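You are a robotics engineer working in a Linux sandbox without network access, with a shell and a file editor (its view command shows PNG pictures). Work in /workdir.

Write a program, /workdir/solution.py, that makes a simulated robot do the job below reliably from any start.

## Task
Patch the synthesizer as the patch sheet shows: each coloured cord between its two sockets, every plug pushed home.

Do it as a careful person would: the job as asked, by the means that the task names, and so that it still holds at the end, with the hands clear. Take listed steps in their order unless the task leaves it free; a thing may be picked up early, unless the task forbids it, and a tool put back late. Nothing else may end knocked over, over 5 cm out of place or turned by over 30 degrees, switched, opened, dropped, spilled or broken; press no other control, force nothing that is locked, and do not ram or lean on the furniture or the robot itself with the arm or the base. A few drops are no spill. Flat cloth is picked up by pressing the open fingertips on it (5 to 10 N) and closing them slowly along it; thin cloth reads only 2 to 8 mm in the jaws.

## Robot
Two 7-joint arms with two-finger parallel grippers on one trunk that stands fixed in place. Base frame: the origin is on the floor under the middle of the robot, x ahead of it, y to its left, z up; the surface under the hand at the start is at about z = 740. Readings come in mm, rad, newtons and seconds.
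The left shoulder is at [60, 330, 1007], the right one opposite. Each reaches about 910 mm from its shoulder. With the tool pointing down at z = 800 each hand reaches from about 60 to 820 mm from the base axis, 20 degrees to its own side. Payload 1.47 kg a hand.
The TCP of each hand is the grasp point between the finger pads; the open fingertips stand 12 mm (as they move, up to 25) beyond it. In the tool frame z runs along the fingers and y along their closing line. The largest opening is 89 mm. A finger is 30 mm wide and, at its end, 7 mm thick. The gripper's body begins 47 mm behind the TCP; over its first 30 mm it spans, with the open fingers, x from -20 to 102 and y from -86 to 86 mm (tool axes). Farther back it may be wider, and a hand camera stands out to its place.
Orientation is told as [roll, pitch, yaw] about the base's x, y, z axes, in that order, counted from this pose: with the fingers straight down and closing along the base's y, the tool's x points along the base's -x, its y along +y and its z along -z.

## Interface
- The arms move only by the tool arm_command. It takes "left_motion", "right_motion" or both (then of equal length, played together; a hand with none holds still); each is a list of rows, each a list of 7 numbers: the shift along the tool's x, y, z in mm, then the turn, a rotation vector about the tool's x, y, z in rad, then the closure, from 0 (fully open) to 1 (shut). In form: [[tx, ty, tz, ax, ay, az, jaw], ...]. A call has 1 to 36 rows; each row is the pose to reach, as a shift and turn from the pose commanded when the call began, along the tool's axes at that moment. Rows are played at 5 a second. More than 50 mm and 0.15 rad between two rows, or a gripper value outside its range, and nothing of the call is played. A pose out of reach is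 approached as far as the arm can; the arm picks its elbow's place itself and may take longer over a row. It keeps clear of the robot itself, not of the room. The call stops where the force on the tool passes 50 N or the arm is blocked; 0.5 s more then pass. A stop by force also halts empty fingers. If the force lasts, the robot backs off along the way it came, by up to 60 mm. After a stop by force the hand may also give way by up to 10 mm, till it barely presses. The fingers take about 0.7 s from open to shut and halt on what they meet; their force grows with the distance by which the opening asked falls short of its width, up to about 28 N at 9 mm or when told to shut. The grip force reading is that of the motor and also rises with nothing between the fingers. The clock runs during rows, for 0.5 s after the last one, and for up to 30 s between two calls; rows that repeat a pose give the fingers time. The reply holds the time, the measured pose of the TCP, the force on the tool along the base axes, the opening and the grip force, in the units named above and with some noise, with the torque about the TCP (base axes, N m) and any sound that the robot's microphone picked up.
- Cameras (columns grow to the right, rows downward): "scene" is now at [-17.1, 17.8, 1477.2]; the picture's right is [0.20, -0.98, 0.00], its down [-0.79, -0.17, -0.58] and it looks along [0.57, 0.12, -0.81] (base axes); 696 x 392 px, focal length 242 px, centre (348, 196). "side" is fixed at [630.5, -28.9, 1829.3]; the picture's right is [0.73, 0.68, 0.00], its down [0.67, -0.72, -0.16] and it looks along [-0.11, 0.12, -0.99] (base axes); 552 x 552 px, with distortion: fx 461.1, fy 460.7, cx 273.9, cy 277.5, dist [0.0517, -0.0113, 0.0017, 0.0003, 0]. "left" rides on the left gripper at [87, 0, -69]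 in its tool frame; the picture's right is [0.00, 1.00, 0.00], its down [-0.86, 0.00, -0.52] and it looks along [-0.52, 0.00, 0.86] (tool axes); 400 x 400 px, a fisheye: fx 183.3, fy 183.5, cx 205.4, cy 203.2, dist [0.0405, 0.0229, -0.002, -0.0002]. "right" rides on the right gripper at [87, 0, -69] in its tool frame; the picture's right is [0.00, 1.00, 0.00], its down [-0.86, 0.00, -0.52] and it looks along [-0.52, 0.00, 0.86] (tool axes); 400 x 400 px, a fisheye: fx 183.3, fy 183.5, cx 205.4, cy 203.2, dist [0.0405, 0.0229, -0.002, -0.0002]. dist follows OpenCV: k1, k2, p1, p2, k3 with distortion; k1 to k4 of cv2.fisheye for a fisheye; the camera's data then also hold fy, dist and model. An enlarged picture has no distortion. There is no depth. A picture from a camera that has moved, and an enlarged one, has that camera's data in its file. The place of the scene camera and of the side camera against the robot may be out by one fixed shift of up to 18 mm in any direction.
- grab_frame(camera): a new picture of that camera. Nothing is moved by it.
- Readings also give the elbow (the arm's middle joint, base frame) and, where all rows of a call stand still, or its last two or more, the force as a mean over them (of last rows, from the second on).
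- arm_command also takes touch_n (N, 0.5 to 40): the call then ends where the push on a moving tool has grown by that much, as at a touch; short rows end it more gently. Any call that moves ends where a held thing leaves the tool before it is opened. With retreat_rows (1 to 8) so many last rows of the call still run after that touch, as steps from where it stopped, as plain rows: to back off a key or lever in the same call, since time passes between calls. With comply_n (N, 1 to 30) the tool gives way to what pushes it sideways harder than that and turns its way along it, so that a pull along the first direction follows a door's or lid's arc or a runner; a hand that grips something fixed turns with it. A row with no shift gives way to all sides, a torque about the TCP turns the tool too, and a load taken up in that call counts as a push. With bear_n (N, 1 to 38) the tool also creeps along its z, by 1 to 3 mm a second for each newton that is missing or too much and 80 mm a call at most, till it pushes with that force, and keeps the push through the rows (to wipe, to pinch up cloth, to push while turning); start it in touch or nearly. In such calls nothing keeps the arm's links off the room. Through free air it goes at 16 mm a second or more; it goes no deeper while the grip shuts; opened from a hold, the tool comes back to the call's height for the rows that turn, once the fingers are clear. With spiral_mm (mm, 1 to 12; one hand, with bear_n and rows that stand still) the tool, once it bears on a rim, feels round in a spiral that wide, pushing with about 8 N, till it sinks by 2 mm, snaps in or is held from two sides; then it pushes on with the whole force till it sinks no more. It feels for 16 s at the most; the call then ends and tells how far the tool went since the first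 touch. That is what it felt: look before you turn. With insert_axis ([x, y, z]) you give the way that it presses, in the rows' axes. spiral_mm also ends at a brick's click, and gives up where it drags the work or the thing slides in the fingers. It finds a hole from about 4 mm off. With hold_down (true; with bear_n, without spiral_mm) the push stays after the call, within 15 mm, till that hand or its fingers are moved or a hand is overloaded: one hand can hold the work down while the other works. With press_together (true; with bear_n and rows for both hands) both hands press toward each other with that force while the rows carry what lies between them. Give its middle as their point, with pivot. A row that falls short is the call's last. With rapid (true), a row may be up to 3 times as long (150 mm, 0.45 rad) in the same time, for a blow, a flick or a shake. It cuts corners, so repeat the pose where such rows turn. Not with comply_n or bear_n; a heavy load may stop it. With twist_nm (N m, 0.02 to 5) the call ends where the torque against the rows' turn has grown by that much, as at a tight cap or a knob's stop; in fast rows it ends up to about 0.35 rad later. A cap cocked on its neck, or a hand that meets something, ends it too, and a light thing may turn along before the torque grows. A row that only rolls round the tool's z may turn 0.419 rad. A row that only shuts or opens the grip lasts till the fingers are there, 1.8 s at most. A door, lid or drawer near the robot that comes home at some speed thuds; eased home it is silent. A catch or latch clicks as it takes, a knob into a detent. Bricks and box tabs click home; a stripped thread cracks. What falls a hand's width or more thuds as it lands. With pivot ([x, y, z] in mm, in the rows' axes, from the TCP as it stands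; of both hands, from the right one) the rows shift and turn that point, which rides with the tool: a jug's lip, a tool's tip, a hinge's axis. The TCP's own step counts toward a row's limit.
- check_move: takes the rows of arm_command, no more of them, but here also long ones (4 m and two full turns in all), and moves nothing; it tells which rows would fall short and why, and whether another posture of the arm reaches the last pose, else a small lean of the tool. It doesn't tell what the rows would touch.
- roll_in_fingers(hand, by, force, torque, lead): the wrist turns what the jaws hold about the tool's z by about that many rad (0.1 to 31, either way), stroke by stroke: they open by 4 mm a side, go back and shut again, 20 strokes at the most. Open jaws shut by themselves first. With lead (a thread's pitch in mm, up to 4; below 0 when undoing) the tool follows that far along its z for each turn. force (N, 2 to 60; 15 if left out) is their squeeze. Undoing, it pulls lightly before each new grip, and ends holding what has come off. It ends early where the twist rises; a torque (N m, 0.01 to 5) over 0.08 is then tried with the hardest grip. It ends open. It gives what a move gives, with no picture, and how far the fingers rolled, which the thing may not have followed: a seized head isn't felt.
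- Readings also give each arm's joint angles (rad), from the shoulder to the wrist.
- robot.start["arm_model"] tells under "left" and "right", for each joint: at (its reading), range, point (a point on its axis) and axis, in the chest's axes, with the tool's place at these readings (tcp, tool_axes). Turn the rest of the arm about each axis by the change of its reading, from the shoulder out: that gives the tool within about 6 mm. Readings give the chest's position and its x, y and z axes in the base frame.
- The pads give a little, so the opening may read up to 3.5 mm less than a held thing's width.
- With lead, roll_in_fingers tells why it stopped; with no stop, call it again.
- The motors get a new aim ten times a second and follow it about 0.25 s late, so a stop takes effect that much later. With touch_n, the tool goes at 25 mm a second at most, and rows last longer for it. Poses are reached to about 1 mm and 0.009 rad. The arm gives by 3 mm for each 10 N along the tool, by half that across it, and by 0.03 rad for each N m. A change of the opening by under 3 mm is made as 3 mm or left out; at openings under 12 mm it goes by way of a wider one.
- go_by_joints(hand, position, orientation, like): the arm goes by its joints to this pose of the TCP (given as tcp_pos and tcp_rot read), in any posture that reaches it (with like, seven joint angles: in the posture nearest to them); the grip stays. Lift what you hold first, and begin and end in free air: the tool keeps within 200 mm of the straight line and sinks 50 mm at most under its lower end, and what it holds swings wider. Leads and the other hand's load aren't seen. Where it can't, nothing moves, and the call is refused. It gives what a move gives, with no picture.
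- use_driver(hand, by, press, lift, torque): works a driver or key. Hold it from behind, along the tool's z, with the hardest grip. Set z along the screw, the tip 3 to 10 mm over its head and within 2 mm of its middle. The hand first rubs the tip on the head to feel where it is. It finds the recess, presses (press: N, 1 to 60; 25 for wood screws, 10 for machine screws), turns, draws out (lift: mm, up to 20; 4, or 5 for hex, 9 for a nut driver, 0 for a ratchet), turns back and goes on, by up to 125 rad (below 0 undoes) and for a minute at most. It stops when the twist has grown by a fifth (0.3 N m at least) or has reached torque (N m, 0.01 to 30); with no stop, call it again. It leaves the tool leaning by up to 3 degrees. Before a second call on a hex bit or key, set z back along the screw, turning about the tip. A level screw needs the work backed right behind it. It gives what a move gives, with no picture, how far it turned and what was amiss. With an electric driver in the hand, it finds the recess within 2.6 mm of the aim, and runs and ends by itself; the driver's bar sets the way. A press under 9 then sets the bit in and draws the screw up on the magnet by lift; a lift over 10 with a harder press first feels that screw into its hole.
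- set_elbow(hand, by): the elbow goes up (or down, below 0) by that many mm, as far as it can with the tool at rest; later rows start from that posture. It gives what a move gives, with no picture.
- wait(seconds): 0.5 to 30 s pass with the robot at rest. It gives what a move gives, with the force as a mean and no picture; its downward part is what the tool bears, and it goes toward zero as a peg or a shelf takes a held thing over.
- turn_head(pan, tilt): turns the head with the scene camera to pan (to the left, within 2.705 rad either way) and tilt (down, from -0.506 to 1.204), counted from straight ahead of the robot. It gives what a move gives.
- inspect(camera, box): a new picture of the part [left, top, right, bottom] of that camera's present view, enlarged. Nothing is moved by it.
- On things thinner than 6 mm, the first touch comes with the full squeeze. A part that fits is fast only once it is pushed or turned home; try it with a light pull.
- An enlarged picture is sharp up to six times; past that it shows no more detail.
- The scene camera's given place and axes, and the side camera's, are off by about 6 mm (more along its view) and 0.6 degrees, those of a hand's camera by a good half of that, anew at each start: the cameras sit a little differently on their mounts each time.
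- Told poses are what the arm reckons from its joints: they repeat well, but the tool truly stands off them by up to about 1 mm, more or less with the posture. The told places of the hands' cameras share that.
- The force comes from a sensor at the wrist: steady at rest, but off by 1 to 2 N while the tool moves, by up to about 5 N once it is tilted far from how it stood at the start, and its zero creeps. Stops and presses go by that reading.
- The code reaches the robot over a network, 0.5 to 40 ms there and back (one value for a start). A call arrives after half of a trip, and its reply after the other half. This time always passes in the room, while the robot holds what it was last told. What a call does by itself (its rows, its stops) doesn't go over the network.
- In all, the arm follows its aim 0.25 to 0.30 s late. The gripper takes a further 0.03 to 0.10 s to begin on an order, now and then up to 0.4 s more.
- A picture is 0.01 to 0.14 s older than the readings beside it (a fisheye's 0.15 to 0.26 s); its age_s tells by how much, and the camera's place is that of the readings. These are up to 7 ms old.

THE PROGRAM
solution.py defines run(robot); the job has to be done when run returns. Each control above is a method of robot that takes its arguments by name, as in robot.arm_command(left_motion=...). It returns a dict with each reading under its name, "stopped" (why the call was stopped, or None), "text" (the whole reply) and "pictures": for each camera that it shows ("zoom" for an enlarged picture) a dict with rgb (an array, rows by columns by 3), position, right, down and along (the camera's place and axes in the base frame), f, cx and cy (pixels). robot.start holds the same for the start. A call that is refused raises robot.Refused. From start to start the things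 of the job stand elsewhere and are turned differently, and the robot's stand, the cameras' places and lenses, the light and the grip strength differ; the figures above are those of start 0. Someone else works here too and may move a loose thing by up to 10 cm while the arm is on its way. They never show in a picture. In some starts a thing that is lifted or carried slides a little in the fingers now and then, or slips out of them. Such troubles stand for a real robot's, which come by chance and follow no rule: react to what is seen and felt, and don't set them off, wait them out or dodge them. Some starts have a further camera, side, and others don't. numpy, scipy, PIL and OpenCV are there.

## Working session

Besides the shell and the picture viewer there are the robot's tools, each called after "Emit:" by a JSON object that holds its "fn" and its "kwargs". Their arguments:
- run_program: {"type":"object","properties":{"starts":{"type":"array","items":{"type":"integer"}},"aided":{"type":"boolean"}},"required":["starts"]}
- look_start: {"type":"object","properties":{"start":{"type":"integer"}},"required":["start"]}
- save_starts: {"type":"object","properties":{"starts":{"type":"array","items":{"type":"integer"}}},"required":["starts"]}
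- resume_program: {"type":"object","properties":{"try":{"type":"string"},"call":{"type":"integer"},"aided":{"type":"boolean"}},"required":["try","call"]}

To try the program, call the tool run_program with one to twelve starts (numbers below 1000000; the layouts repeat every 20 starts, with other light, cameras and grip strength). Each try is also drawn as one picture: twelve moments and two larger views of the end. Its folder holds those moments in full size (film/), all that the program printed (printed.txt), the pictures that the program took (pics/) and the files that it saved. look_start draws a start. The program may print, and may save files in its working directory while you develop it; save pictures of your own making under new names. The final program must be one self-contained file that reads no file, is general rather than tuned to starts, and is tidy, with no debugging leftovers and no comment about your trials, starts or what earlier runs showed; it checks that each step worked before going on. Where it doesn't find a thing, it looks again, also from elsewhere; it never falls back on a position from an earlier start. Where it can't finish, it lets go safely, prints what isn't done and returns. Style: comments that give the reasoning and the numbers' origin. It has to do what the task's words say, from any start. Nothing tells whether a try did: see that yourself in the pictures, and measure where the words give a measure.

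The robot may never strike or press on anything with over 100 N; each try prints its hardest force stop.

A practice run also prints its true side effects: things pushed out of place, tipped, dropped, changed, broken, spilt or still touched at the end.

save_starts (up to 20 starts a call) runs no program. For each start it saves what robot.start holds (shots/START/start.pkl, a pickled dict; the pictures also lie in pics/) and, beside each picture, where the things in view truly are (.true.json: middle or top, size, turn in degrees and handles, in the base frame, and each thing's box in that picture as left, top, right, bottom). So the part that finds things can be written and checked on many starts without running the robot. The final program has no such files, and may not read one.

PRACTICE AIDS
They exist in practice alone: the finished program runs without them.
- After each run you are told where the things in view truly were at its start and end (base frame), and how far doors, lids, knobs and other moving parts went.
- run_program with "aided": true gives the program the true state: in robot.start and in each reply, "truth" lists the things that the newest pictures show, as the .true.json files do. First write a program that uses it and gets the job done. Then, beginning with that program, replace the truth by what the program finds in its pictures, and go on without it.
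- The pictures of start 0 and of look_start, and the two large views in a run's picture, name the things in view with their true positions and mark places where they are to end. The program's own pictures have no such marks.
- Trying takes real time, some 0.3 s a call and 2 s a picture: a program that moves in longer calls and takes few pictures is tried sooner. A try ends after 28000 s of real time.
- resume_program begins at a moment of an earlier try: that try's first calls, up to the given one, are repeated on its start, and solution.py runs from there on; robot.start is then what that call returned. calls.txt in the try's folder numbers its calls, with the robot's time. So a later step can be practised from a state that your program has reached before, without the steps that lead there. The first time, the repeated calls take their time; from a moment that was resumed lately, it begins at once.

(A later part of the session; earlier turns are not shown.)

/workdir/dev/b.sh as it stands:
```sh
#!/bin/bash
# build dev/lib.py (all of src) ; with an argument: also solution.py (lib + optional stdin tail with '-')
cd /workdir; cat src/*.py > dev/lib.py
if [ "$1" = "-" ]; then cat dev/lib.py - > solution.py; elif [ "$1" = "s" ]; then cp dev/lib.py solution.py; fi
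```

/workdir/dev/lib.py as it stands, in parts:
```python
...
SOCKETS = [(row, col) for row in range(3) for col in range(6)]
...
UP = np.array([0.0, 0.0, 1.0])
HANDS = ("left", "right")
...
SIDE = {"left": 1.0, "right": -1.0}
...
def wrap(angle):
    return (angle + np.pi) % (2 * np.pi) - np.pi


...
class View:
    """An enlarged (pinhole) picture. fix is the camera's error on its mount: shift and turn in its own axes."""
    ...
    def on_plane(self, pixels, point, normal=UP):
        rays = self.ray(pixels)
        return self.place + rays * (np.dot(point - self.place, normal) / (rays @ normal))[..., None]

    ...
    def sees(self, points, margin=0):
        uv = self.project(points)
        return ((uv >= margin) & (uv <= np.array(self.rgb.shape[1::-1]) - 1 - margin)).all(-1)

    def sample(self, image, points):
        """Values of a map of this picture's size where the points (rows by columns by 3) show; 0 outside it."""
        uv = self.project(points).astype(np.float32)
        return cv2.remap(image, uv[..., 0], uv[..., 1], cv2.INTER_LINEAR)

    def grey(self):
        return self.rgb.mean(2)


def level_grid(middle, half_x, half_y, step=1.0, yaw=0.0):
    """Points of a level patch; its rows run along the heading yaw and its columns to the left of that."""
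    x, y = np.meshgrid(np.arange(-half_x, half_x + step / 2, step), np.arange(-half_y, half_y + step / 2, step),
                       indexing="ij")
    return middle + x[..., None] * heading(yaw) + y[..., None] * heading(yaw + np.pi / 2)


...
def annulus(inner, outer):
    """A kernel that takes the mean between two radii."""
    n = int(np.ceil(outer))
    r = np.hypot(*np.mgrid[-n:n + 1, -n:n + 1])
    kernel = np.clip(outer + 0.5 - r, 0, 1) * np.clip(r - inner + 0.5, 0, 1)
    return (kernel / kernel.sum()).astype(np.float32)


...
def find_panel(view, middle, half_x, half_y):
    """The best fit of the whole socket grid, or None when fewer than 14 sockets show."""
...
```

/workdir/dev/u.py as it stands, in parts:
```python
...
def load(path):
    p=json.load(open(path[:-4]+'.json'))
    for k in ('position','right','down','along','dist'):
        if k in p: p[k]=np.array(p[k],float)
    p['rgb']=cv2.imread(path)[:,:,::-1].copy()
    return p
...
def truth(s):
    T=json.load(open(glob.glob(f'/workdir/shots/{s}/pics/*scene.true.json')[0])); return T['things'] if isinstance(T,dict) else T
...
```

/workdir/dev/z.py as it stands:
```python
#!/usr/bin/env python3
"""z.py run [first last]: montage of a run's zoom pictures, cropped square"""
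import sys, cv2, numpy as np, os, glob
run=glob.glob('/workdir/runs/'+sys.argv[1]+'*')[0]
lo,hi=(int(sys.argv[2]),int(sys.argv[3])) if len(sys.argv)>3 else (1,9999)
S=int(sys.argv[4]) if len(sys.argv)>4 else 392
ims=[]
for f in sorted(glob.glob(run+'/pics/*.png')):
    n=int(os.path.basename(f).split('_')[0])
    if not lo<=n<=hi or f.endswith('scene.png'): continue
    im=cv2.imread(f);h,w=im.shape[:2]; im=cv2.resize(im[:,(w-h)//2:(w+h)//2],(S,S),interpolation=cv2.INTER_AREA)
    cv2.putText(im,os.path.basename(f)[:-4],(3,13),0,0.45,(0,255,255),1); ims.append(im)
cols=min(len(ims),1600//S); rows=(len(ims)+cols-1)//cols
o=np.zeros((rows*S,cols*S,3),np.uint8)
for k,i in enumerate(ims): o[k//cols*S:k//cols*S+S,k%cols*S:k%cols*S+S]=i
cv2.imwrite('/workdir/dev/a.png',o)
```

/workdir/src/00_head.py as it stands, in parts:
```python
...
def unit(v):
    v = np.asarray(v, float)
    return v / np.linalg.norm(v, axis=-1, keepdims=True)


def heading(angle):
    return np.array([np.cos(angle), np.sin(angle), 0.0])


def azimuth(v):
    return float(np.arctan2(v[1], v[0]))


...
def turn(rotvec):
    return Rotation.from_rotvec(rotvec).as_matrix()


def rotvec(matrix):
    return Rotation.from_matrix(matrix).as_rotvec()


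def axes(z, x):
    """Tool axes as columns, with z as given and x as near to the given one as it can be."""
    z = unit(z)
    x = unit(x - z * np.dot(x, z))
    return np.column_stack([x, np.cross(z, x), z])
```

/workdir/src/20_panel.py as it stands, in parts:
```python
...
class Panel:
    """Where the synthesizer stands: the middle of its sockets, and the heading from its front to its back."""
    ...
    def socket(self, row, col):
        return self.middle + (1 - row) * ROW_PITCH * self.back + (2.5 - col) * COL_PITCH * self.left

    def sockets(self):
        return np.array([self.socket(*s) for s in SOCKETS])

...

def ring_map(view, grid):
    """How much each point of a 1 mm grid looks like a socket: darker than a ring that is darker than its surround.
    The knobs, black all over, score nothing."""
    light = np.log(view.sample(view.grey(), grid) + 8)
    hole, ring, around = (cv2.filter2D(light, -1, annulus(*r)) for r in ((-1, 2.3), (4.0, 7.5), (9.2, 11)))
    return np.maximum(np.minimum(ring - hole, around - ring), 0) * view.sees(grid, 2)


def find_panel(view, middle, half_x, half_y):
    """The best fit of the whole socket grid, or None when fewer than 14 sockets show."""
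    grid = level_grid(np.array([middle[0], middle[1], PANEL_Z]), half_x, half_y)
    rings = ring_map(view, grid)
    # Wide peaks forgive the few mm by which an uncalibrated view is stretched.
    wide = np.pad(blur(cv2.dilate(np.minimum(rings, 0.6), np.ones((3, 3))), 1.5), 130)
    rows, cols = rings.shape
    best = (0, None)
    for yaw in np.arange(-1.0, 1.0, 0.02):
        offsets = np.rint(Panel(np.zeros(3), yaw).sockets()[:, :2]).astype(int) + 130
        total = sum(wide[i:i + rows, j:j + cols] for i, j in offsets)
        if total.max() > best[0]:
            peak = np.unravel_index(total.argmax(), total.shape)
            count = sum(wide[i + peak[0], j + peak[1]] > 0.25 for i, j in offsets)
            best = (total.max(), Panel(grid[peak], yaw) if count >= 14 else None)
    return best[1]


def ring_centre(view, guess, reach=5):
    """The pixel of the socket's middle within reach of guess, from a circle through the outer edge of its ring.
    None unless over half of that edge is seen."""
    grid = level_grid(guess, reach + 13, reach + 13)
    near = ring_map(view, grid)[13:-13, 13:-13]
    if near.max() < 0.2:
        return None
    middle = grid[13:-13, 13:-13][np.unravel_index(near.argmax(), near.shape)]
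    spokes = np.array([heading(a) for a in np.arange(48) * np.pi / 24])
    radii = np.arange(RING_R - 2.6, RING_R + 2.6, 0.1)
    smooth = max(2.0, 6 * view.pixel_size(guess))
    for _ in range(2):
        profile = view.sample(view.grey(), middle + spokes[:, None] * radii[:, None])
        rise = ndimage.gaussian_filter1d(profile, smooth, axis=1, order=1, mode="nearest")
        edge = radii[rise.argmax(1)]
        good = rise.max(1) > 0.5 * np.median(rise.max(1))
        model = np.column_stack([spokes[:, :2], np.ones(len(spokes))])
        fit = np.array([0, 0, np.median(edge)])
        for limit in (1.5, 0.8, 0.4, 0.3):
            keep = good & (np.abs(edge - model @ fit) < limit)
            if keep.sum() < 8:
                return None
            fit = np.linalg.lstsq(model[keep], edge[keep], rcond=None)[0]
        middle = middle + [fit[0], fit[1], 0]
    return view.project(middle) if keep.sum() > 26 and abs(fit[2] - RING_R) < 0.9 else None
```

```bash
cd /workdir && cat > src/50_arm.py <<'E'
# ---------------------------------------------------------------------------------------------------- kinematics

# The hand as balls (x, y, z, radius in tool axes), fitted to its outline with the fingers half open.
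HAND_BALLS = np.array([(0, 0, -18, 30), (0, 48, -42, 20), (0, -48, -42, 20), (0, 18, -78, 38), (0, -18, -78, 38),
                       (0, 0, -122, 48), (-42, 0, -98, 24), (93, 0, -80, 21), (60, 0, -104, 10), (0, 0, -170, 46),
                       (0, 0, -220, 46), (0, 0, -262, 50)], float)
LINK_R = 55.0


class Arm:
    """One arm's kinematics, from the robot's own model."""

    def __init__(self, model, chest):
        self.at = np.array(model["at"])
        self.low, self.high = np.array(model["range"]).T
        self.points = np.array(model["point"]) + chest
        self.axis = unit(model["axis"])
        self.skew = np.array([np.cross(np.eye(3), a) for a in self.axis])
        self.tcp = np.array(model["tcp"]) + chest
        self.tool = turn(rotvec(np.array(model["tool_axes"]).T))
        self.shoulder = self.points[0]

    def forward(self, q):
        """The TCP, the tool's axes, and each joint's point and axis."""
        change = (q - self.at)[:, None, None]
        turns = np.eye(3) + np.sin(change) * self.skew + (1 - np.cos(change)) * (self.skew @ self.skew)
        rotation, shift = np.eye(3), np.zeros(3)
        points, directions = np.empty((7, 3)), np.empty((7, 3))
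        for i in range(7):
            points[i], directions[i] = rotation @ self.points[i] + shift, rotation @ self.axis[i]
            rotation = rotation @ turns[i]
            shift = points[i] - rotation @ self.points[i]
        return rotation @ self.tcp + shift, rotation @ self.tool, points, directions

    def solve(self, place, tool, q, tidy=0.0):
        """Joint angles for a pose by least steps from q, or None. With tidy, the spare freedom is spent on
        keeping the elbow up and the joints off their limits."""
        for step in range(40):
            tcp, now, points, directions = self.forward(q)
            error = np.concatenate([(place - tcp) / 300, rotvec(tool @ now.T)])
            miss = np.linalg.norm(error)
            if miss < 1e-3 and (not tidy or step > 15):
                return q
            jacobian = np.vstack([np.cross(directions, tcp - points).T / 300, directions.T])
            inverse = jacobian.T @ np.linalg.inv(jacobian @ jacobian.T + (1e-5 + 0.02 * miss ** 2) * np.eye(6))
            change = inverse @ error
            if tidy and step < 15:
                wish = 4 * (np.maximum(0, self.low + 0.6 - q) - np.maximum(0, q - self.high + 0.6))
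                wish[2] -= q[2]
                change += tidy * (wish - inverse @ jacobian @ wish)
            q = np.clip(q + change * min(1, 0.5 / max(np.abs(change).max(), 1e-9)), self.low, self.high)
        return None

    def strain(self, q):
        """A cost that grows near the joints' limits, a straight wrist, and a stretched elbow (straight at 0.4)."""
        room = np.minimum(q - self.low, self.high - q)
        return (30 * np.sum(np.maximum(0, 0.5 - room) ** 2) + 20 * max(0, 0.45 - abs(q[5])) ** 2
                + 10 * max(0, 0.9 - q[3]) ** 2 + 0.5 * q[2] ** 2)

    def postures(self, place, tool):
        """The different elbow-up postures that reach a pose, the easiest first."""
        swing = azimuth(place - self.shoulder) * self.axis[0, 2]
        found = []
        for (roll, bend), spin in itertools.product(((0, 1.2), (1.4, 1.2), (-1.4, 1.2)), (-1.8, 1.8)):
            q = self.solve(place, tool, np.array([swing, 0.2, 0, 1.6, roll, bend, spin]), tidy=0.3)
            if q is not None and all(np.abs(q - other).max() > 0.5 for other in found):
                found.append(q)
        return sorted(found, key=self.strain)

    def balls(self, q):
        """The arm from the elbow on as balls: rows of x, y, z, radius."""
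        tcp, tool, points, _ = self.forward(q)
        forearm = np.linspace(points[3], points[4], 6)
        return np.vstack([np.column_stack([tcp + HAND_BALLS[:, :3] @ tool.T, HAND_BALLS[:, 3]]),
                          np.column_stack([forearm, np.full(len(forearm), LINK_R)])])


def gap(balls, others):
    return float((np.linalg.norm(balls[:, None, :3] - others[:, :3], axis=2) - balls[:, 3:] - others[:, 3]).min())


E
dev/b.sh; cd dev; cat >> u.py <<'E'
import pickle
def start(s): return pickle.load(open(f'/workdir/shots/{s}/start.pkl','rb'))
PAN=[(546,10,.02),(577,-39,.16),(563,52,.04),(632,-2,-.14),(560,2,.18),(658,6,.02),(594,-144,.1),(578,71,.18),(599,-72,-.04),(649,-69,-.14),(548,-39,-.1),(655,6,-.28),(610,-56,.04),(472,-12,0),(579,10,-.14),(571,-97,.22),(561,-21,.18),(655,-37,-.34),(623,-33,-.08),(685,-163,.3)]
E
cat > t7.py <<'E'
from u import *; from lib import *; import time
d=start(1); A={h:Arm(d['arm_model'][h],np.array(d['chest position'])) for h in HANDS}
for z in (767,825,870):
  for r in (650,680,700,710,715,720):
    t=time.time(); q=A['left'].postures(np.array([60+r,330,z]),axes(-UP,heading(0))); print(z,r,q[:1],len(q),'%.2f'%(time.time()-t))
cords=dict(white=((0,0),(0,1)),red=((1,1),(0,2)),yellow=((2,1),(0,4)),blue=((2,2),(0,3)),green=((2,3),(0,5)),orange=((1,4),(1,5)),purple=((1,0),(1,3)))
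for s,(x,y,w) in enumerate(PAN):
    P=Panel([x,y,790],w); o=''
    for c,ss in cords.items():
        o+=' '+c[0]+':'+','.join(''.join(h[0].upper() if dd<690 else h[0] if dd<712 else '' for h in HANDS for dd in [np.linalg.norm((P.socket(*k)-A[h].shoulder)[:2])]) or '-' for k in ss).ljust(5)
    print('%2d'%s,o, int(max(min(np.linalg.norm((p-A[h].shoulder)[:2]) for h in HANDS) for p in P.sockets())), 'plugs',int(max(min(np.linalg.norm((np.array(t['centre'])-A[h].shoulder)[:2]) for h in HANDS) for t in truth(s) if 'plug' in t['name'])))
E
python3 t7.py
```

```text
767 650 [array([ 0.03,  0.85, -0.05,  1.37,  0.04,  0.92, -0.02])] 1 0.03
767 680 [array([ 0.03,  0.98, -0.04,  1.15,  0.04,  1.02, -0.02])] 1 0.03
767 700 [array([ 0.02,  1.08, -0.04,  0.96,  0.04,  1.11, -0.02])] 1 0.03
767 710 [array([ 0.02,  1.15, -0.04,  0.83,  0.04,  1.16, -0.01])] 1 0.03
767 715 [array([ 0.01,  1.19, -0.04,  0.75,  0.04,  1.2 , -0.01])] 1 0.03
767 720 [array([ 0.01,  1.25, -0.04,  0.64,  0.04,  1.25, -0.01])] 1 0.03
825 650 [array([ 0.03,  0.76, -0.04,  1.35,  0.03,  1.03, -0.02])] 1 0.03
825 680 [array([ 0.02,  0.9 , -0.04,  1.12,  0.03,  1.13, -0.01])] 1 0.03
825 700 [array([ 0.02,  1.01, -0.03,  0.92,  0.03,  1.22, -0.01])] 1 0.03
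825 710 [array([ 0.01,  1.09, -0.03,  0.78,  0.03,  1.28, -0.01])] 1 0.03
825 715 [array([ 0.01,  1.14, -0.03,  0.68,  0.03,  1.32, -0.01])] 1 0.03
825 720 [array([ 0.01,  1.22, -0.03,  0.54,  0.03,  1.39, -0.01])] 1 0.03
870 650 [array([ 0.02,  0.71, -0.03,  1.3 ,  0.02,  1.13, -0.01])] 1 0.03
870 680 [array([ 0.02,  0.86, -0.03,  1.06,  0.03,  1.23, -0.01])] 1 0.03
870 700 [array([ 0.01,  0.98, -0.03,  0.84,  0.03,  1.32, -0.01])] 1 0.03
870 710 [array([ 0.01,  1.08, -0.03,  0.66,  0.03,  1.4 , -0.01])] 1 0.03
870 715 [array([ 0.01,  1.18, -0.02,  0.47,  0.02,  1.49, -0.01])] 1 0.03
870 720 [] 0 0.06
 0  w:Lr,LR r:LR,LR y:LR,LR b:LR,LR g:LR,LR o:LR,LR p:LR,LR 612 plugs 528
 1  w:LR,LR r:LR,LR y:LR,lR b:LR,LR g:LR,R  o:LR,R  p:LR,LR 636 plugs 568
 2  w:L,Lr  r:LR,LR y:LR,LR b:LR,LR g:LR,LR o:LR,LR p:Lr,LR 627 plugs 651
 3  w:L,L   r:Lr,Lr y:LR,R  b:LR,lR g:LR,R  o:lR,R  p:L,LR  687 plugs 663
 4  w:LR,LR r:LR,LR y:LR,LR b:LR,LR g:LR,lR o:LR,LR p:LR,LR 626 plugs 507
 5  w:L,L   r:L,l   y:Lr,r  b:LR,r  g:LR,R  o:R,R   p:L,lR  708 plugs 513
 6  w:LR,lR r:LR,R  y:LR,R  b:LR,R  g:lR,R  o:R,R   p:LR,R  636 plugs 578
 7  w:L,L   r:LR,Lr y:LR,LR b:LR,LR g:LR,LR o:LR,LR p:L,LR  650 plugs 668
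 8  w:LR,LR r:LR,lR y:LR,R  b:LR,R  g:LR,R  o:R,R   p:LR,LR 664 plugs 664
 9  w:l,-   r:LR,R  y:LR,R  b:LR,R  g:LR,R  o:R,R   p:Lr,R  713 plugs 674
10  w:LR,LR r:LR,LR y:LR,LR b:LR,LR g:LR,lR o:LR,LR p:LR,LR 612 plugs 622
11  w:l,l   r:L,l   y:Lr,R  b:LR,r  g:LR,R  o:lR,lR p:L,LR  709 plugs 699
12  w:Lr,LR r:LR,LR y:LR,R  b:LR,R  g:LR,R  o:R,R   p:LR,LR 663 plugs 638
13  w:LR,LR r:LR,LR y:LR,LR b:LR,LR g:LR,LR o:LR,LR p:LR,LR 550 plugs 573
14  w:L,Lr  r:LR,LR y:LR,LR b:LR,LR g:LR,lR o:LR,LR p:Lr,LR 635 plugs 694
15  w:LR,LR r:LR,LR y:LR,R  b:LR,lR g:LR,R  o:R,R   p:LR,LR 615 plugs 589
16  w:LR,LR r:LR,LR y:LR,LR b:LR,LR g:LR,R  o:LR,lR p:LR,LR 622 plugs 563
17  w:-,-   r:L,r   y:Lr,R  b:LR,R  g:LR,R  o:R,R   p:L,lR  724 plugs 655
18  w:L,Lr  r:LR,lR y:LR,R  b:LR,R  g:LR,R  o:lR,R  p:Lr,LR 680 plugs 615
19  w:R,R   r:R,R   y:R,R   b:R,R   g:R,r   o:R,R   p:lR,R  697 plugs 685
```

```bash
cd /workdir
cat > src/55_body.py <<'E'
# ---------------------------------------------------------------------------------------------------- the robot

TOOL_AT_ZERO = np.diag([-1.0, 1.0, -1.0])  # the tool's axes at roll = pitch = yaw = 0
FULL_OPENING = 89.0
LENS = np.array([87.0, 0.0, -69.0])        # the hand camera's place and its right, down and along, in tool axes
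LENS_AXES = np.array([[0, -0.857, -0.516], [1, 0, 0], [0, -0.516, 0.857]])


def between(start, end, share):
    """The pose that lies that share of the way from one pose to another."""
    return start[0] + share * (end[0] - start[0]), start[1] @ turn(share * rotvec(start[1].T @ end[1]))


def stride(start, end, step, twist):
    """How many rows a move takes at step mm and twist rad a row."""
    return max(np.linalg.norm(end[0] - start[0]) / step, np.linalg.norm(rotvec(start[1].T @ end[1])) / twist)


class Body:
    """The robot's controls in terms of poses: a pose is the TCP's place and the tool's axes."""

    def __init__(self, robot):
        self.robot, self.reading = robot, robot.start
        chest = np.array(robot.start["chest position"])
        self.arms = {hand: Arm(robot.start["arm_model"][hand], chest) for hand in HANDS}
        self.opening = {hand: FULL_OPENING for hand in HANDS}
        self.lenses = {name: robot.start["pictures"][name] for name in ("scene", *HANDS)}
        self.fix = {name: np.zeros(6) for name in self.lenses}

    def pose(self, hand):
        return (np.array(self.reading[hand + "_tcp_pos"]),
                Rotation.from_euler("xyz", self.reading[hand + "_tcp_rot"]).as_matrix() @ TOOL_AT_ZERO)

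    def joints(self, hand):
        return np.array(self.reading[hand + "_joint angles"])

    def width(self, hand):
        return self.reading[hand + "_gripper_width"]

    def force(self, hand):
        return np.array(self.reading[hand + "_contact_force"])

    def rest(self, seconds=0.5):
        self.reading = self.robot.wait(seconds=seconds)

    def play(self, hand, poses, **options):
        """One call with a row for each pose. Rows count from the pose last commanded, which is the measured one
        only in free air; giving poses as offsets from the measured one keeps whatever push there is."""
        place, tool = self.pose(hand)
        closure = 1 - self.opening[hand] / FULL_OPENING
        rows = [[*(tool.T @ (p - place)).tolist(), *rotvec(tool.T @ t).tolist(), closure] for p, t in poses]
        self.reading = self.robot.arm_command(**{hand + "_motion": rows}, **options)
        return self.reading["stopped"]

    def glide(self, hand, *poses, step=40.0, twist=0.14, opening=None, settle=0, **options):
        """Go through the poses in straight lines, easing in and out. Returns why it was stopped, if it was."""
        if opening is not None:
            self.opening[hand] = float(opening)
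        path = [self.pose(hand), *poses]
        ends = np.cumsum([0] + [max(stride(a, b, step, twist), 1e-6) for a, b in zip(path, path[1:])])
        count = int(np.ceil(ends[-1] + (1 if ends[-1] > 2 else 0)))
        pace = np.ones(count)
        pace[[0, -1]] = 0.5
        rows = []
        for at in ends[-1] * np.cumsum(pace) / pace.sum():
            leg = min(int(np.searchsorted(ends, at)), len(poses)) - 1
            rows.append(between(path[leg], path[leg + 1], (at - ends[leg]) / (ends[leg + 1] - ends[leg])))
        rows += rows[-1:] * settle
        # 20 rows turn by less than half a turn, so that their rotation vectors never wrap.
        for part in np.array_split(np.arange(len(rows)), -(-len(rows) // 20)):
            stopped = self.play(hand, [rows[i] for i in part], **options)
            if stopped:
                return stopped
        return None

    def shift(self, hand, by, **options):
        place, tool = self.pose(hand)
        return self.glide(hand, (place + by, tool), **options)

    def grip(self, hand, opening):
        self.opening[hand] = float(opening)
        self.play(hand, [self.pose(hand)])
        return self.width(hand)

    def swing(self, hand, q):
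        """Go by the joints to a posture."""
        place, tool = self.arms[hand].forward(q)[:2]
        angles = Rotation.from_matrix(tool @ TOOL_AT_ZERO).as_euler("xyz")
        self.reading = self.robot.go_by_joints(hand=hand, position=place.tolist(), orientation=angles.tolist(),
                                               like=q.tolist())
        return self.reading["stopped"]

    def turn_head(self, pan, tilt):
        self.reading = self.robot.turn_head(pan=pan, tilt=tilt)
        self.lenses["scene"] = self.robot.grab_frame(camera="scene")["pictures"]["scene"]

    def look(self, camera, points, margin):
        """An enlarged picture that holds the points with margin mm around them."""
        lens = self.lenses[camera]
        points = np.atleast_2d(points)
        if camera == "scene":
            local = (points - lens["position"]) @ np.column_stack([lens["right"], lens["down"], lens["along"]])
            flat, depth = local[:, :2] / local[:, 2:], local[:, 2:]
        else:
            place, tool = self.pose(camera)
            local = ((points - place) @ tool - LENS) @ LENS_AXES
            aside = np.linalg.norm(local[:, :2], axis=1, keepdims=True) + 1e-6
            angle = np.arctan2(aside, local[:, 2:])
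            flat = local[:, :2] / aside * angle * (1 + lens["dist"][0] * angle ** 2 + lens["dist"][1] * angle ** 4)
            depth = np.linalg.norm(local, axis=1, keepdims=True)
        pixels, room = [lens["cx"], lens["cy"]] + lens["f"] * flat, lens["f"] * margin / depth
        size = np.array(lens["rgb"].shape[1::-1])
        box = [*np.clip((pixels - room).min(0), 0, size - 20), *np.clip((pixels + room).max(0), 20, size)]
        picture = self.robot.inspect(camera=camera, box=[float(b) for b in box])["pictures"]["zoom"]
        return View(picture, self.fix[camera])


E
dev/b.sh - <<'E'
import pickle
def run(robot):
    b=Body(robot); b.turn_head(0,0.9); D=[]
    def go(h,p,R):
        qs=b.arms[h].postures(np.array(p,float),R); q0=b.joints(h)
        b.swing(h,min(qs,key=lambda q:b.arms[h].strain(q)+0.1*abs(q-q0).sum()))
    park=lambda h: go(h,[340,430*SIDE[h],1080],axes(-UP,heading(0)))
    for h in HANDS: park(h)
    v=b.look('scene',[[430,-330,790],[430,240,790],[850,-330,790],[850,240,790]],0)
    P=find_panel(v,[630,-50],220,330); D.append(('scene',v.picture,None,0))
    for h in HANDS:
        c=P.socket(2,1.5 if h=='left' else 3.5); sh=b.arms[h].shoulder; az=azimuth(c-sh)
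        r=np.linalg.norm((c-sh)[:2]); c=c-heading(az)*max(0,r-690)
        go(h,c+100*UP,axes(-UP,heading(az)))
        for k,a in enumerate((0,1.7,0,-1.7)):
            b.glide(h,(c+100*UP,axes(-UP,heading(az+a))),opening=0,settle=2)
            if k==2: continue
            v=b.look(h,[c+10*P.back],110); D.append((h,v.picture,b.pose(h),b.width(h)))
            p,R=b.pose(h); v=b.look(h,[p+R@[15,0,20]],22); D.append((h+'f',v.picture,b.pose(h),b.width(h)))
        for t in (0.5,-0.35):
            R=turn(t*heading(az+np.pi/2))@axes(-UP,heading(az-1.2))
            if t>0 and r>560: R=turn(t*heading(az))@axes(-UP,heading(az-1.2))
            b.glide(h,(c+100*UP,R),settle=2)
            v=b.look(h,[c+10*P.back],110); D.append((h,v.picture,b.pose(h),b.width(h)))
        R=axes(-UP,heading(az)); b.glide(h,(c+35*UP,R),settle=1); f0=b.force(h)
        b.shift(h,-15*UP,step=1,touch_n=2); b.rest(); print(h,'touch',b.pose(h)[0],b.force(h)-f0)
        b.shift(h,100*UP); park(h)
    pickle.dump((D,P.middle,P.yaw),open('cal.pkl','wb'))
E
```

```text
(no output)
```

Emit:
{"fn": "run_program", "kwargs": {"starts": [1,7,13,17,19,25]}}

```text
start 1: the program ran to its end; ended at 70 s after 45 calls; force stops 0; side effects: none; picture: runs/012_start1/film.png
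truly, at the start (base frame, mm): white patch cord middle [508.0, -161.0, 743.0]; white patch plug middle [424.0, -96.0, 747.0], turned -101.0 degrees; white patch plug middle [417.0, -135.0, 747.0], turned -101.0 degrees; red patch cord middle [533.0, 329.0, 743.0]; red patch plug middle [432.0, 301.0, 747.0], turned -63.0 degrees; red patch plug middle [450.0, 265.0, 747.0], turned -63.0 degrees; yellow patch cord middle [684.0, -439.0, 743.0]; yellow patch plug middle [581.0, -424.0, 747.0], turned -87.0 degrees; yellow patch plug middle [582.0, -464.0, 747.0], turned -88.0 degrees; blue patch cord middle [512.0, 139.0, 743.0]; blue patch plug middle [409.0, 159.0, 747.0], turned -90.0 degrees; blue patch plug middle [409.0, 119.0, 747.0], turned -90.0 degrees; green patch cord middle [697.0, 505.0, 743.0]; green patch plug middle [598.0, 470.0, 747.0], turned -59.0 degrees; green patch plug middle [619.0, 436.0, 747.0], turned -59.0 degrees; orange patch cord middle [530.0, -364.0, 743.0]
truly, at the end (base frame, mm): white patch cord middle [508.0, -161.0, 743.0]; white patch plug middle [424.0, -96.0, 747.0], turned -101.0 degrees; white patch plug middle [417.0, -135.0, 747.0], turned -101.0 degrees; red patch cord middle [533.0, 329.0, 743.0]; red patch plug middle [432.0, 301.0, 747.0], turned -63.0 degrees; red patch plug middle [450.0, 265.0, 747.0], turned -63.0 degrees; yellow patch cord middle [684.0, -439.0, 743.0]; yellow patch plug middle [581.0, -424.0, 747.0], turned -87.0 degrees; yellow patch plug middle [582.0, -464.0, 747.0], turned -88.0 degrees; blue patch cord middle [512.0, 139.0, 743.0]; blue patch plug middle [409.0, 159.0, 747.0], turned -90.0 degrees; blue patch plug middle [409.0, 119.0, 747.0], turned -90.0 degrees; green patch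 cord middle [697.0, 505.0, 743.0]; green patch plug middle [598.0, 470.0, 747.0], turned -59.0 degrees; green patch plug middle [619.0, 436.0, 747.0], turned -59.0 degrees; orange patch cord middle [530.0, -364.0, 743.0]
left touch [5.332e+02 5.000e-01 8.147e+02] [ 0.6  0.1 -0.2]
right touch [548.4 -90.4 814.5] [0.  0.1 0.3]

start 7: the program ran to its end; ended at 68 s after 45 calls; force stops 0; side effects: none; picture: runs/012_start7/film.png
truly, at the start (base frame, mm): white patch cord middle [631.0, -187.0, 743.0]; white patch plug middle [542.0, -132.0, 747.0], turned -111.0 degrees; white patch plug middle [528.0, -169.0, 747.0], turned -111.0 degrees; red patch cord middle [603.0, 357.0, 743.0]; red patch plug middle [502.0, 383.0, 747.0], turned -93.0 degrees; red patch plug middle [500.0, 343.0, 747.0], turned -93.0 degrees; yellow patch cord middle [676.0, -339.0, 743.0]; yellow patch plug middle [576.0, -312.0, 747.0], turned -95.0 degrees; yellow patch plug middle [572.0, -351.0, 747.0], turned -95.0 degrees; blue patch cord middle [765.0, 272.0, 743.0]; blue patch plug middle [662.0, 293.0, 747.0], turned -91.0 degrees; blue patch plug middle [662.0, 253.0, 747.0], turned -91.0 degrees; green patch cord middle [806.0, 493.0, 743.0]; green patch plug middle [703.0, 512.0, 747.0], turned -89.0 degrees; green patch plug middle [704.0, 472.0, 747.0], turned -89.0 degrees; orange patch cord middle [727.0, -258.0, 743.0]
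truly, at the end (base frame, mm): white patch cord middle [631.0, -187.0, 743.0]; white patch plug middle [542.0, -132.0, 747.0], turned -111.0 degrees; white patch plug middle [528.0, -169.0, 747.0], turned -111.0 degrees; red patch cord middle [603.0, 357.0, 743.0]; red patch plug middle [502.0, 383.0, 747.0], turned -93.0 degrees; red patch plug middle [500.0, 343.0, 747.0], turned -93.0 degrees; yellow patch cord middle [676.0, -339.0, 743.0]; yellow patch plug middle [576.0, -312.0, 747.0], turned -95.0 degrees; yellow patch plug middle [572.0, -351.0, 747.0], turned -95.0 degrees; blue patch cord middle [765.0, 272.0, 743.0]; blue patch plug middle [662.0, 293.0, 747.0], turned -91.0 degrees; blue patch plug middle [662.0, 253.0, 747.0], turned -91.0 degrees; green patch cord middle [806.0, 493.0, 743.0]; green patch plug middle [703.0, 512.0, 747.0], turned -89.0 degrees; green patch plug middle [704.0, 472.0, 747.0], turned -89.0 degrees; orange patch cord middle [727.0, -258.0, 743.0]
left touch [533.8 109.4 814.3] [-0.6  0.4  0.2]
right touch [550.4  19.1 814.5] [-0.1  0.2  0.2]

start 13: the program ran to its end; ended at 71 s after 45 calls; force stops 0; side effects: none; picture: runs/012_start13/film.png
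truly, at the start (base frame, mm): white patch cord middle [610.0, -214.0, 743.0]; white patch plug middle [507.0, -194.0, 747.0], turned -90.0 degrees; white patch plug middle [507.0, -234.0, 747.0], turned -90.0 degrees; red patch cord middle [718.0, 232.0, 747.0]; red patch plug middle [632.0, 284.0, 747.0], turned 53.0 degrees; red patch plug middle [619.0, 246.0, 748.0], turned 87.0 degrees; yellow patch cord middle [575.0, -369.0, 743.0]; yellow patch plug middle [471.0, -371.0, 747.0], turned -78.0 degrees; yellow patch plug middle [479.0, -410.0, 747.0], turned -78.0 degrees; blue patch cord middle [551.0, 185.0, 743.0]; blue patch plug middle [483.0, 264.0, 747.0], turned -128.0 degrees; blue patch plug middle [458.0, 233.0, 747.0], turned -128.0 degrees; green patch cord middle [653.0, 517.0, 743.0]; green patch plug middle [549.0, 511.0, 747.0], turned -75.0 degrees; green patch plug middle [559.0, 473.0, 747.0], turned -75.0 degrees; orange patch cord middle [624.0, -314.0, 743.0]
truly, at the end (base frame, mm): white patch cord middle [610.0, -214.0, 743.0]; white patch plug middle [507.0, -194.0, 747.0], turned -90.0 degrees; white patch plug middle [507.0, -234.0, 747.0], turned -90.0 degrees; red patch cord middle [718.0, 232.0, 747.0]; red patch plug middle [632.0, 284.0, 747.0], turned 53.0 degrees; red patch plug middle [619.0, 246.0, 748.0], turned 87.0 degrees; yellow patch cord middle [575.0, -369.0, 743.0]; yellow patch plug middle [471.0, -371.0, 747.0], turned -78.0 degrees; yellow patch plug middle [479.0, -410.0, 747.0], turned -78.0 degrees; blue patch cord middle [551.0, 185.0, 743.0]; blue patch plug middle [483.0, 264.0, 747.0], turned -128.0 degrees; blue patch plug middle [458.0, 233.0, 747.0], turned -128.0 degrees; green patch cord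 middle [653.0, 517.0, 743.0]; green patch plug middle [549.0, 511.0, 747.0], turned -75.0 degrees; green patch plug middle [559.0, 473.0, 747.0], turned -75.0 degrees; orange patch cord middle [624.0, -314.0, 743.0]
left touch [435.4  34.  813.5] [-0.1 -0.3  0.2]
right touch [435.2 -58.3 814.8] [0.  0.1 0.1]

start 17: the program ran to its end; ended at 69 s after 45 calls; force stops 0; side effects: none; picture: runs/012_start17/film.png
truly, at the start (base frame, mm): white patch cord middle [755.0, -257.0, 743.0]; white patch plug middle [653.0, -233.0, 747.0], turned -91.0 degrees; white patch plug middle [651.0, -273.0, 747.0], turned -92.0 degrees; red patch cord middle [733.0, 239.0, 743.0]; red patch plug middle [633.0, 268.0, 747.0], turned -95.0 degrees; red patch plug middle [629.0, 228.0, 747.0], turned -95.0 degrees; yellow patch cord middle [795.0, -417.0, 743.0]; yellow patch plug middle [691.0, -426.0, 747.0], turned -74.0 degrees; yellow patch plug middle [702.0, -464.0, 747.0], turned -74.0 degrees; blue patch cord middle [726.0, 175.0, 743.0]; blue patch plug middle [623.0, 195.0, 747.0], turned -90.0 degrees; blue patch plug middle [623.0, 155.0, 747.0], turned -90.0 degrees; green patch cord middle [608.0, 349.0, 743.0]; green patch plug middle [518.0, 312.0, 747.0], turned -71.0 degrees; green patch plug middle [531.0, 275.0, 747.0], turned -71.0 degrees; orange patch cord middle [731.0, -331.0, 743.0]
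truly, at the end (base frame, mm): white patch cord middle [755.0, -257.0, 743.0]; white patch plug middle [653.0, -233.0, 747.0], turned -91.0 degrees; white patch plug middle [651.0, -273.0, 747.0], turned -92.0 degrees; red patch cord middle [733.0, 239.0, 743.0]; red patch plug middle [633.0, 268.0, 747.0], turned -95.0 degrees; red patch plug middle [629.0, 228.0, 747.0], turned -95.0 degrees; yellow patch cord middle [795.0, -417.0, 743.0]; yellow patch plug middle [691.0, -426.0, 747.0], turned -74.0 degrees; yellow patch plug middle [702.0, -464.0, 747.0], turned -74.0 degrees; blue patch cord middle [726.0, 175.0, 743.0]; blue patch plug middle [623.0, 195.0, 747.0], turned -90.0 degrees; blue patch plug middle [623.0, 155.0, 747.0], turned -90.0 degrees; green patch cord middle [608.0, 349.0, 743.0]; green patch plug middle [518.0, 312.0, 747.0], turned -71.0 degrees; green patch plug middle [531.0, 275.0, 747.0], turned -71.0 degrees; orange patch cord middle [731.0, -331.0, 743.0]
left touch [635.6  18.5 814.9] [-0.2  0.   0.3]
right touch [605.5 -68.2 814.7] [-0.2  0.5 -0.2]

start 19: the program ran to its end; ended at 72 s after 45 calls; force stops 0; side effects: none; picture: runs/012_start19/film.png
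truly, at the start (base frame, mm): white patch cord middle [761.0, -357.0, 743.0]; white patch plug middle [658.0, -342.0, 747.0], turned -87.0 degrees; white patch plug middle [659.0, -381.0, 747.0], turned -87.0 degrees; red patch cord middle [602.0, 94.0, 743.0]; red patch plug middle [505.0, 132.0, 747.0], turned -100.0 degrees; red patch plug middle [498.0, 93.0, 747.0], turned -100.0 degrees; yellow patch cord middle [793.0, -482.0, 743.0]; yellow patch plug middle [693.0, -510.0, 747.0], turned -64.0 degrees; yellow patch plug middle [711.0, -545.0, 747.0], turned -64.0 degrees; blue patch cord middle [596.0, -47.0, 743.0]; blue patch plug middle [508.0, 8.0, 747.0], turned -109.0 degrees; blue patch plug middle [492.0, -28.0, 747.0], turned -113.0 degrees; green patch cord middle [608.0, 325.0, 743.0]; green patch plug middle [505.0, 343.0, 747.0], turned -88.0 degrees; green patch plug middle [506.0, 303.0, 747.0], turned -88.0 degrees; orange patch cord middle [607.0, -399.0, 743.0]
truly, at the end (base frame, mm): white patch cord middle [761.0, -357.0, 743.0]; white patch plug middle [658.0, -342.0, 747.0], turned -87.0 degrees; white patch plug middle [659.0, -381.0, 747.0], turned -87.0 degrees; red patch cord middle [602.0, 94.0, 743.0]; red patch plug middle [505.0, 132.0, 747.0], turned -100.0 degrees; red patch plug middle [498.0, 93.0, 747.0], turned -100.0 degrees; yellow patch cord middle [793.0, -482.0, 743.0]; yellow patch plug middle [693.0, -510.0, 747.0], turned -64.0 degrees; yellow patch plug middle [711.0, -545.0, 747.0], turned -64.0 degrees; blue patch cord middle [596.0, -47.0, 743.0]; blue patch plug middle [508.0, 8.0, 747.0], turned -109.0 degrees; blue patch plug middle [492.0, -28.0, 747.0], turned -113.0 degrees; green patch cord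 middle [608.0, 325.0, 743.0]; green patch plug middle [505.0, 343.0, 747.0], turned -88.0 degrees; green patch plug middle [506.0, 303.0, 747.0], turned -88.0 degrees; orange patch cord middle [607.0, -399.0, 743.0]
left touch [ 599.8 -100.2  813.9] [0.1 0.  0.2]
right touch [ 664.3 -217.7  814.1] [-0.1  0.1  0.3]

start 25: the program ran to its end; ended at 71 s after 45 calls; force stops 0; side effects: none; picture: runs/012_start25/film.png
truly, at the start (base frame, mm): white patch cord middle [607.0, -214.0, 743.0]; white patch plug middle [523.0, -152.0, 747.0], turned -115.0 degrees; white patch plug middle [506.0, -189.0, 747.0], turned -115.0 degrees; red patch cord middle [649.0, 378.0, 744.0]; red patch plug middle [549.0, 342.0, 747.0], turned -60.0 degrees; red patch plug middle [573.0, 308.0, 747.0], turned -61.0 degrees; yellow patch cord middle [620.0, -329.0, 743.0]; yellow patch plug middle [520.0, -299.0, 747.0], turned -96.0 degrees; yellow patch plug middle [516.0, -338.0, 747.0], turned -96.0 degrees; blue patch cord middle [632.0, 212.0, 743.0]; blue patch plug middle [527.0, 215.0, 747.0], turned -80.0 degrees; blue patch plug middle [534.0, 175.0, 747.0], turned -80.0 degrees; green patch cord middle [654.0, 414.0, 744.0]; green patch plug middle [554.0, 442.0, 747.0], turned -93.0 degrees; green patch plug middle [550.0, 406.0, 747.0], turned -96.0 degrees; orange patch cord middle [779.0, -281.0, 743.0]
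truly, at the end (base frame, mm): white patch cord middle [607.0, -214.0, 743.0]; white patch plug middle [523.0, -152.0, 747.0], turned -115.0 degrees; white patch plug middle [506.0, -189.0, 747.0], turned -115.0 degrees; red patch cord middle [649.0, 378.0, 744.0]; red patch plug middle [549.0, 342.0, 747.0], turned -60.0 degrees; red patch plug middle [573.0, 308.0, 747.0], turned -61.0 degrees; yellow patch cord middle [620.0, -329.0, 743.0]; yellow patch plug middle [520.0, -299.0, 747.0], turned -96.0 degrees; yellow patch plug middle [516.0, -338.0, 747.0], turned -96.0 degrees; blue patch cord middle [632.0, 212.0, 743.0]; blue patch plug middle [527.0, 215.0, 747.0], turned -80.0 degrees; blue patch plug middle [534.0, 175.0, 747.0], turned -80.0 degrees; green patch cord middle [654.0, 414.0, 744.0]; green patch plug middle [554.0, 442.0, 747.0], turned -93.0 degrees; green patch plug middle [550.0, 406.0, 747.0], turned -96.0 degrees; orange patch cord middle [779.0, -281.0, 743.0]
left touch [632.9  61.7 814.4] [-0.2  0.3  0.3]
right touch [634.9 -30.  813.7] [-0.3  0.4  0. ]
```

```bash
cd /workdir && python3 dev/z.py 012_start17 1 200 260
```

```text
(no output)
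```

View /workdir/dev/a.png

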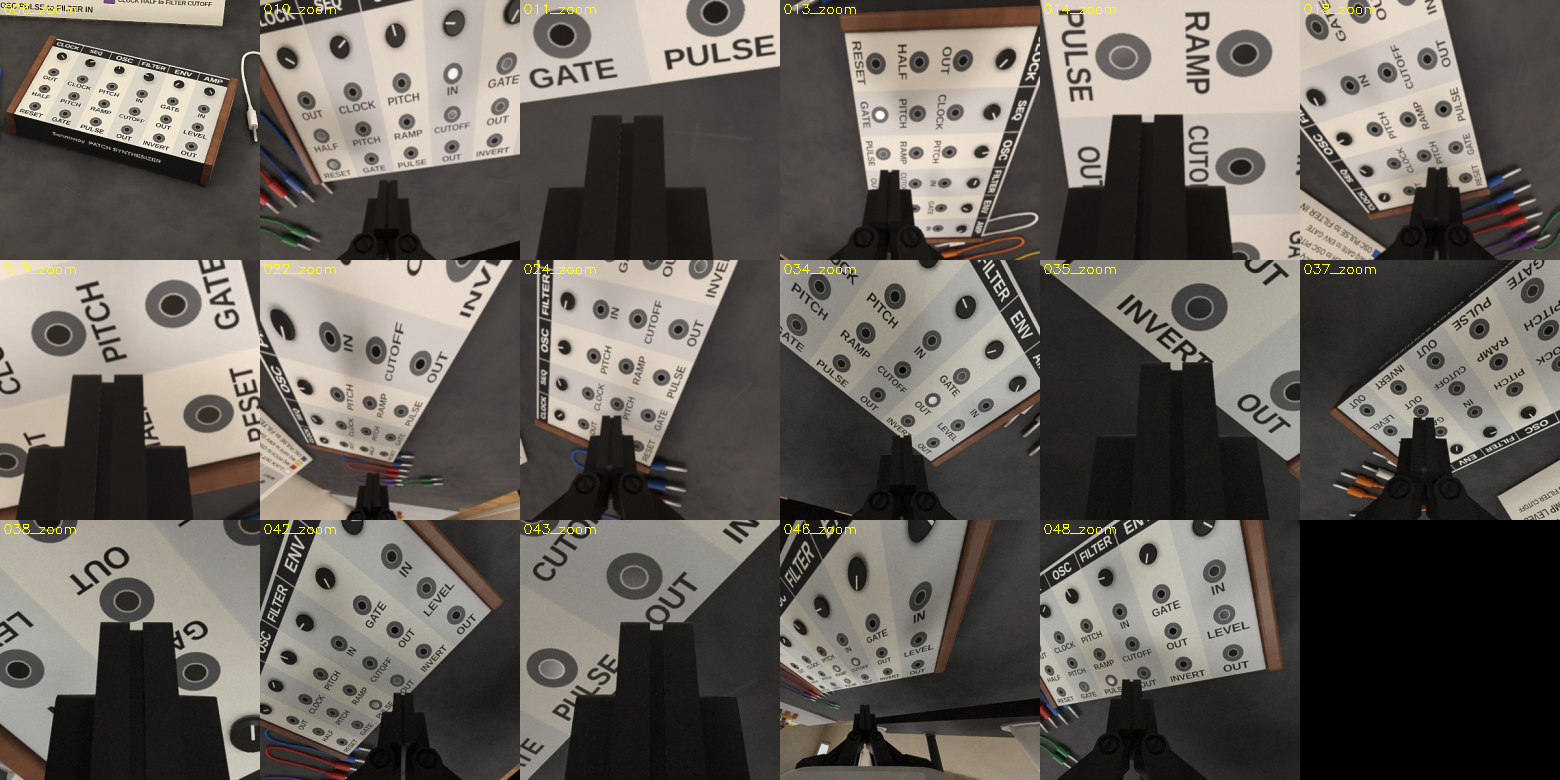

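```bash
cd /workdir && python3 - <<'E'
p='src/20_panel.py'; s=open(p).read()
old=s[s.index('def ring_map'):s.index('def find_panel')]
new='''def ring_steps(view, grid):
    """For each point of a 1 mm grid taken as a socket's middle: the steps in log brightness from its hole to its
    ring, and from its ring to the panel."""
    light = np.log(view.sample(view.grey(), grid) + 8)
    hole, ring, around = (cv2.filter2D(light, -1, annulus(*r)) for r in ((-1, 2.3), (4.0, 7.5), (9.2, 11)))
    seen = cv2.erode(view.sees(grid).astype(np.uint8), np.ones((21, 21)), borderValue=1)
    return (ring - hole) * seen, (around - ring) * seen


'''
s=s.replace(old,new)
s=s.replace("""    rings = ring_map(view, grid)
""","""    # A socket steps up twice, by about 0.7 each time; a knob, black all over, only once.
    rings = np.clip(np.minimum(*ring_steps(view, grid)), 0, 0.6)
""").replace("np.minimum(rings, 0.6)","rings")
s=s.replace("near = ring_map(view, grid)[13:-13, 13:-13]","near = ring_steps(view, grid)[1][13:-13, 13:-13]  # the glossy hole can mirror a lamp, so it is left out")
open(p,'w').write(s)
E
dev/b.sh; cd dev; cat > t8.py <<'E'
from u import *; from lib import *; import lib
from scipy.optimize import least_squares
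S=[]
for s in (1,7,13,17,19,25):
    D,mid,yaw=pickle.load(open(f'../runs/012_start{s}/cal.pkl','rb')); obs=[]
    for h,pic,pose,w in D:
        if h.endswith('f'): continue
        v=View(pic)
        if h=='scene': P=Panel(mid,yaw)
        else:
            P=find_panel(v,mid,40,40) if 0 else None
            g=level_grid(mid,120,180); r=np.clip(ring_steps(v,g)[1],0,.9); best=(0,)
            for dy in (-.02,0,.02):
                off=np.rint(Panel([0,0,0],yaw+dy).sockets()[:,:2]).astype(int)+[120,180]
                T=sum(r[i-18:i+19,j-18:j+19] for i,j in off)
                if T.max()>best[0]: best=T.max(),Panel(mid+[*(np.array(np.unravel_index(T.argmax(),T.shape))-18),0],yaw+dy)
            P=best[1]
        uv=[ring_centre(v,p) for p in P.sockets()]; ok=[k for k in range(18) if uv[k] is not None]
        obs.append((h,pic,np.array([SOCKETS[k] for k in ok]),np.array([uv[k] for k in ok])))
    print(s,[len(o[2]) for o in obs]); S.append((s,mid,yaw,obs,D))
pickle.dump(S,open('cal_obs.pkl','wb'))
for s,mid,yaw,obs,D in S:
  for h in HANDS:
    def res(x,use):
        r=[x[:3]/3.5*.1,x[3:6]/.006*.1]
        for o in [o for o in obs if o[0]==h][:use]:
            if len(o[2])==0: continue
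            v=View(o[1],x[:6]); X=x[6:9]+(1-o[2][:,:1])*x[10]*heading(x[9])+(2.5-o[2][:,1:])*x[11]*heading(x[9]+np.pi/2)
            r.append((v.on_plane(o[3],X[0])-X)[:,:2].ravel())
        return np.concatenate(r)
    f=least_squares(res,np.r_[np.zeros(6),mid,yaw,37,46],args=(5,),loss='soft_l1',f_scale=.2,x_scale='jac'); x=f.x
    print(s,h[0],'fix',x[:3],np.degrees(x[3:6]),'panel',x[6:9],'%.4f'%x[9],x[10:],'rms %.2f'%np.std(f.fun[6:]))
E
python3 t8.py
```

```text
1 [18, 14, 18, 12, 13, 13, 15, 12, 15, 18, 16]
7 [18, 14, 16, 11, 11, 12, 14, 12, 16, 18, 15]
13 [18, 9, 12, 7, 8, 7, 9, 8, 12, 12, 11]
17 [18, 15, 13, 12, 12, 11, 14, 11, 18, 18, 17]
19 [18, 10, 15, 10, 12, 12, 13, 11, 10, 17, 12]
25 [18, 15, 16, 11, 12, 10, 15, 11, 16, 18, 17]
1 l fix [-0.4  -0.74 -7.81] [-0.11  0.07 -0.05] panel [577.92 -38.24 791.46] 0.1648 [37.11 46.13] rms 0.12
1 r fix [-0.26 12.51 35.07] [ 0.32  0.04 -0.03] panel [567.66 -55.27 822.14] 0.1641 [25.19 31.32] rms 0.15
7 l fix [ 2.25 10.3  27.7 ] [-0.21  0.14  0.45] panel [571.19  81.26 821.64] 0.1739 [25.   31.51] rms 0.34
7 r fix [-0.19 37.28 97.43] [-0.46 -0.06  1.22] panel [551.34  21.09 886.96] 0.1572 [1.89 2.39] rms 0.43
13 l fix [-2.49  0.45 -4.08] [0.07 0.54 0.24] panel [464.85 -13.76 780.72] 0.0092 [40.33 50.16] rms 0.14
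13 r fix [2.81 3.32 4.47] [0.06 0.21 0.1 ] panel [461.49 -10.17 791.01] 0.0095 [36.79 45.74] rms 0.10
17 l fix [ 3.3  -0.78  2.72] [-0.18  0.3  -0.27] panel [645.87 -32.71 790.  ] -0.3223 [37.24 46.29] rms 0.14
17 r fix [-0.33  4.38  9.92] [ 0.   -0.24  0.09] panel [643.1  -34.64 795.62] -0.3391 [35.15 43.71] rms 0.13
19 l fix [ -0.64  -7.94 -18.89] [ 0.29 -0.14  0.17] panel [ 696.41 -154.78  776.39] 0.2883 [42.45 52.75] rms 0.17
19 r fix [ -0.06  -2.89 -11.34] [-0.09  0.3  -0.27] panel [ 684.62 -143.64  783.81] 0.2891 [38.89 48.32] rms 0.23
25 l fix [ -0.26  39.18 105.38] [ 0.3   0.43 -0.21] panel [631.6   63.34 892.3 ] 0.0585 [-0.49 -0.6 ] rms 0.57
25 r fix [ -0.36  38.7  103.1 ] [0.7  3.29 0.37] panel [634.66 -30.07 890.65] 0.0251 [0.09 0.11] rms 0.30
```

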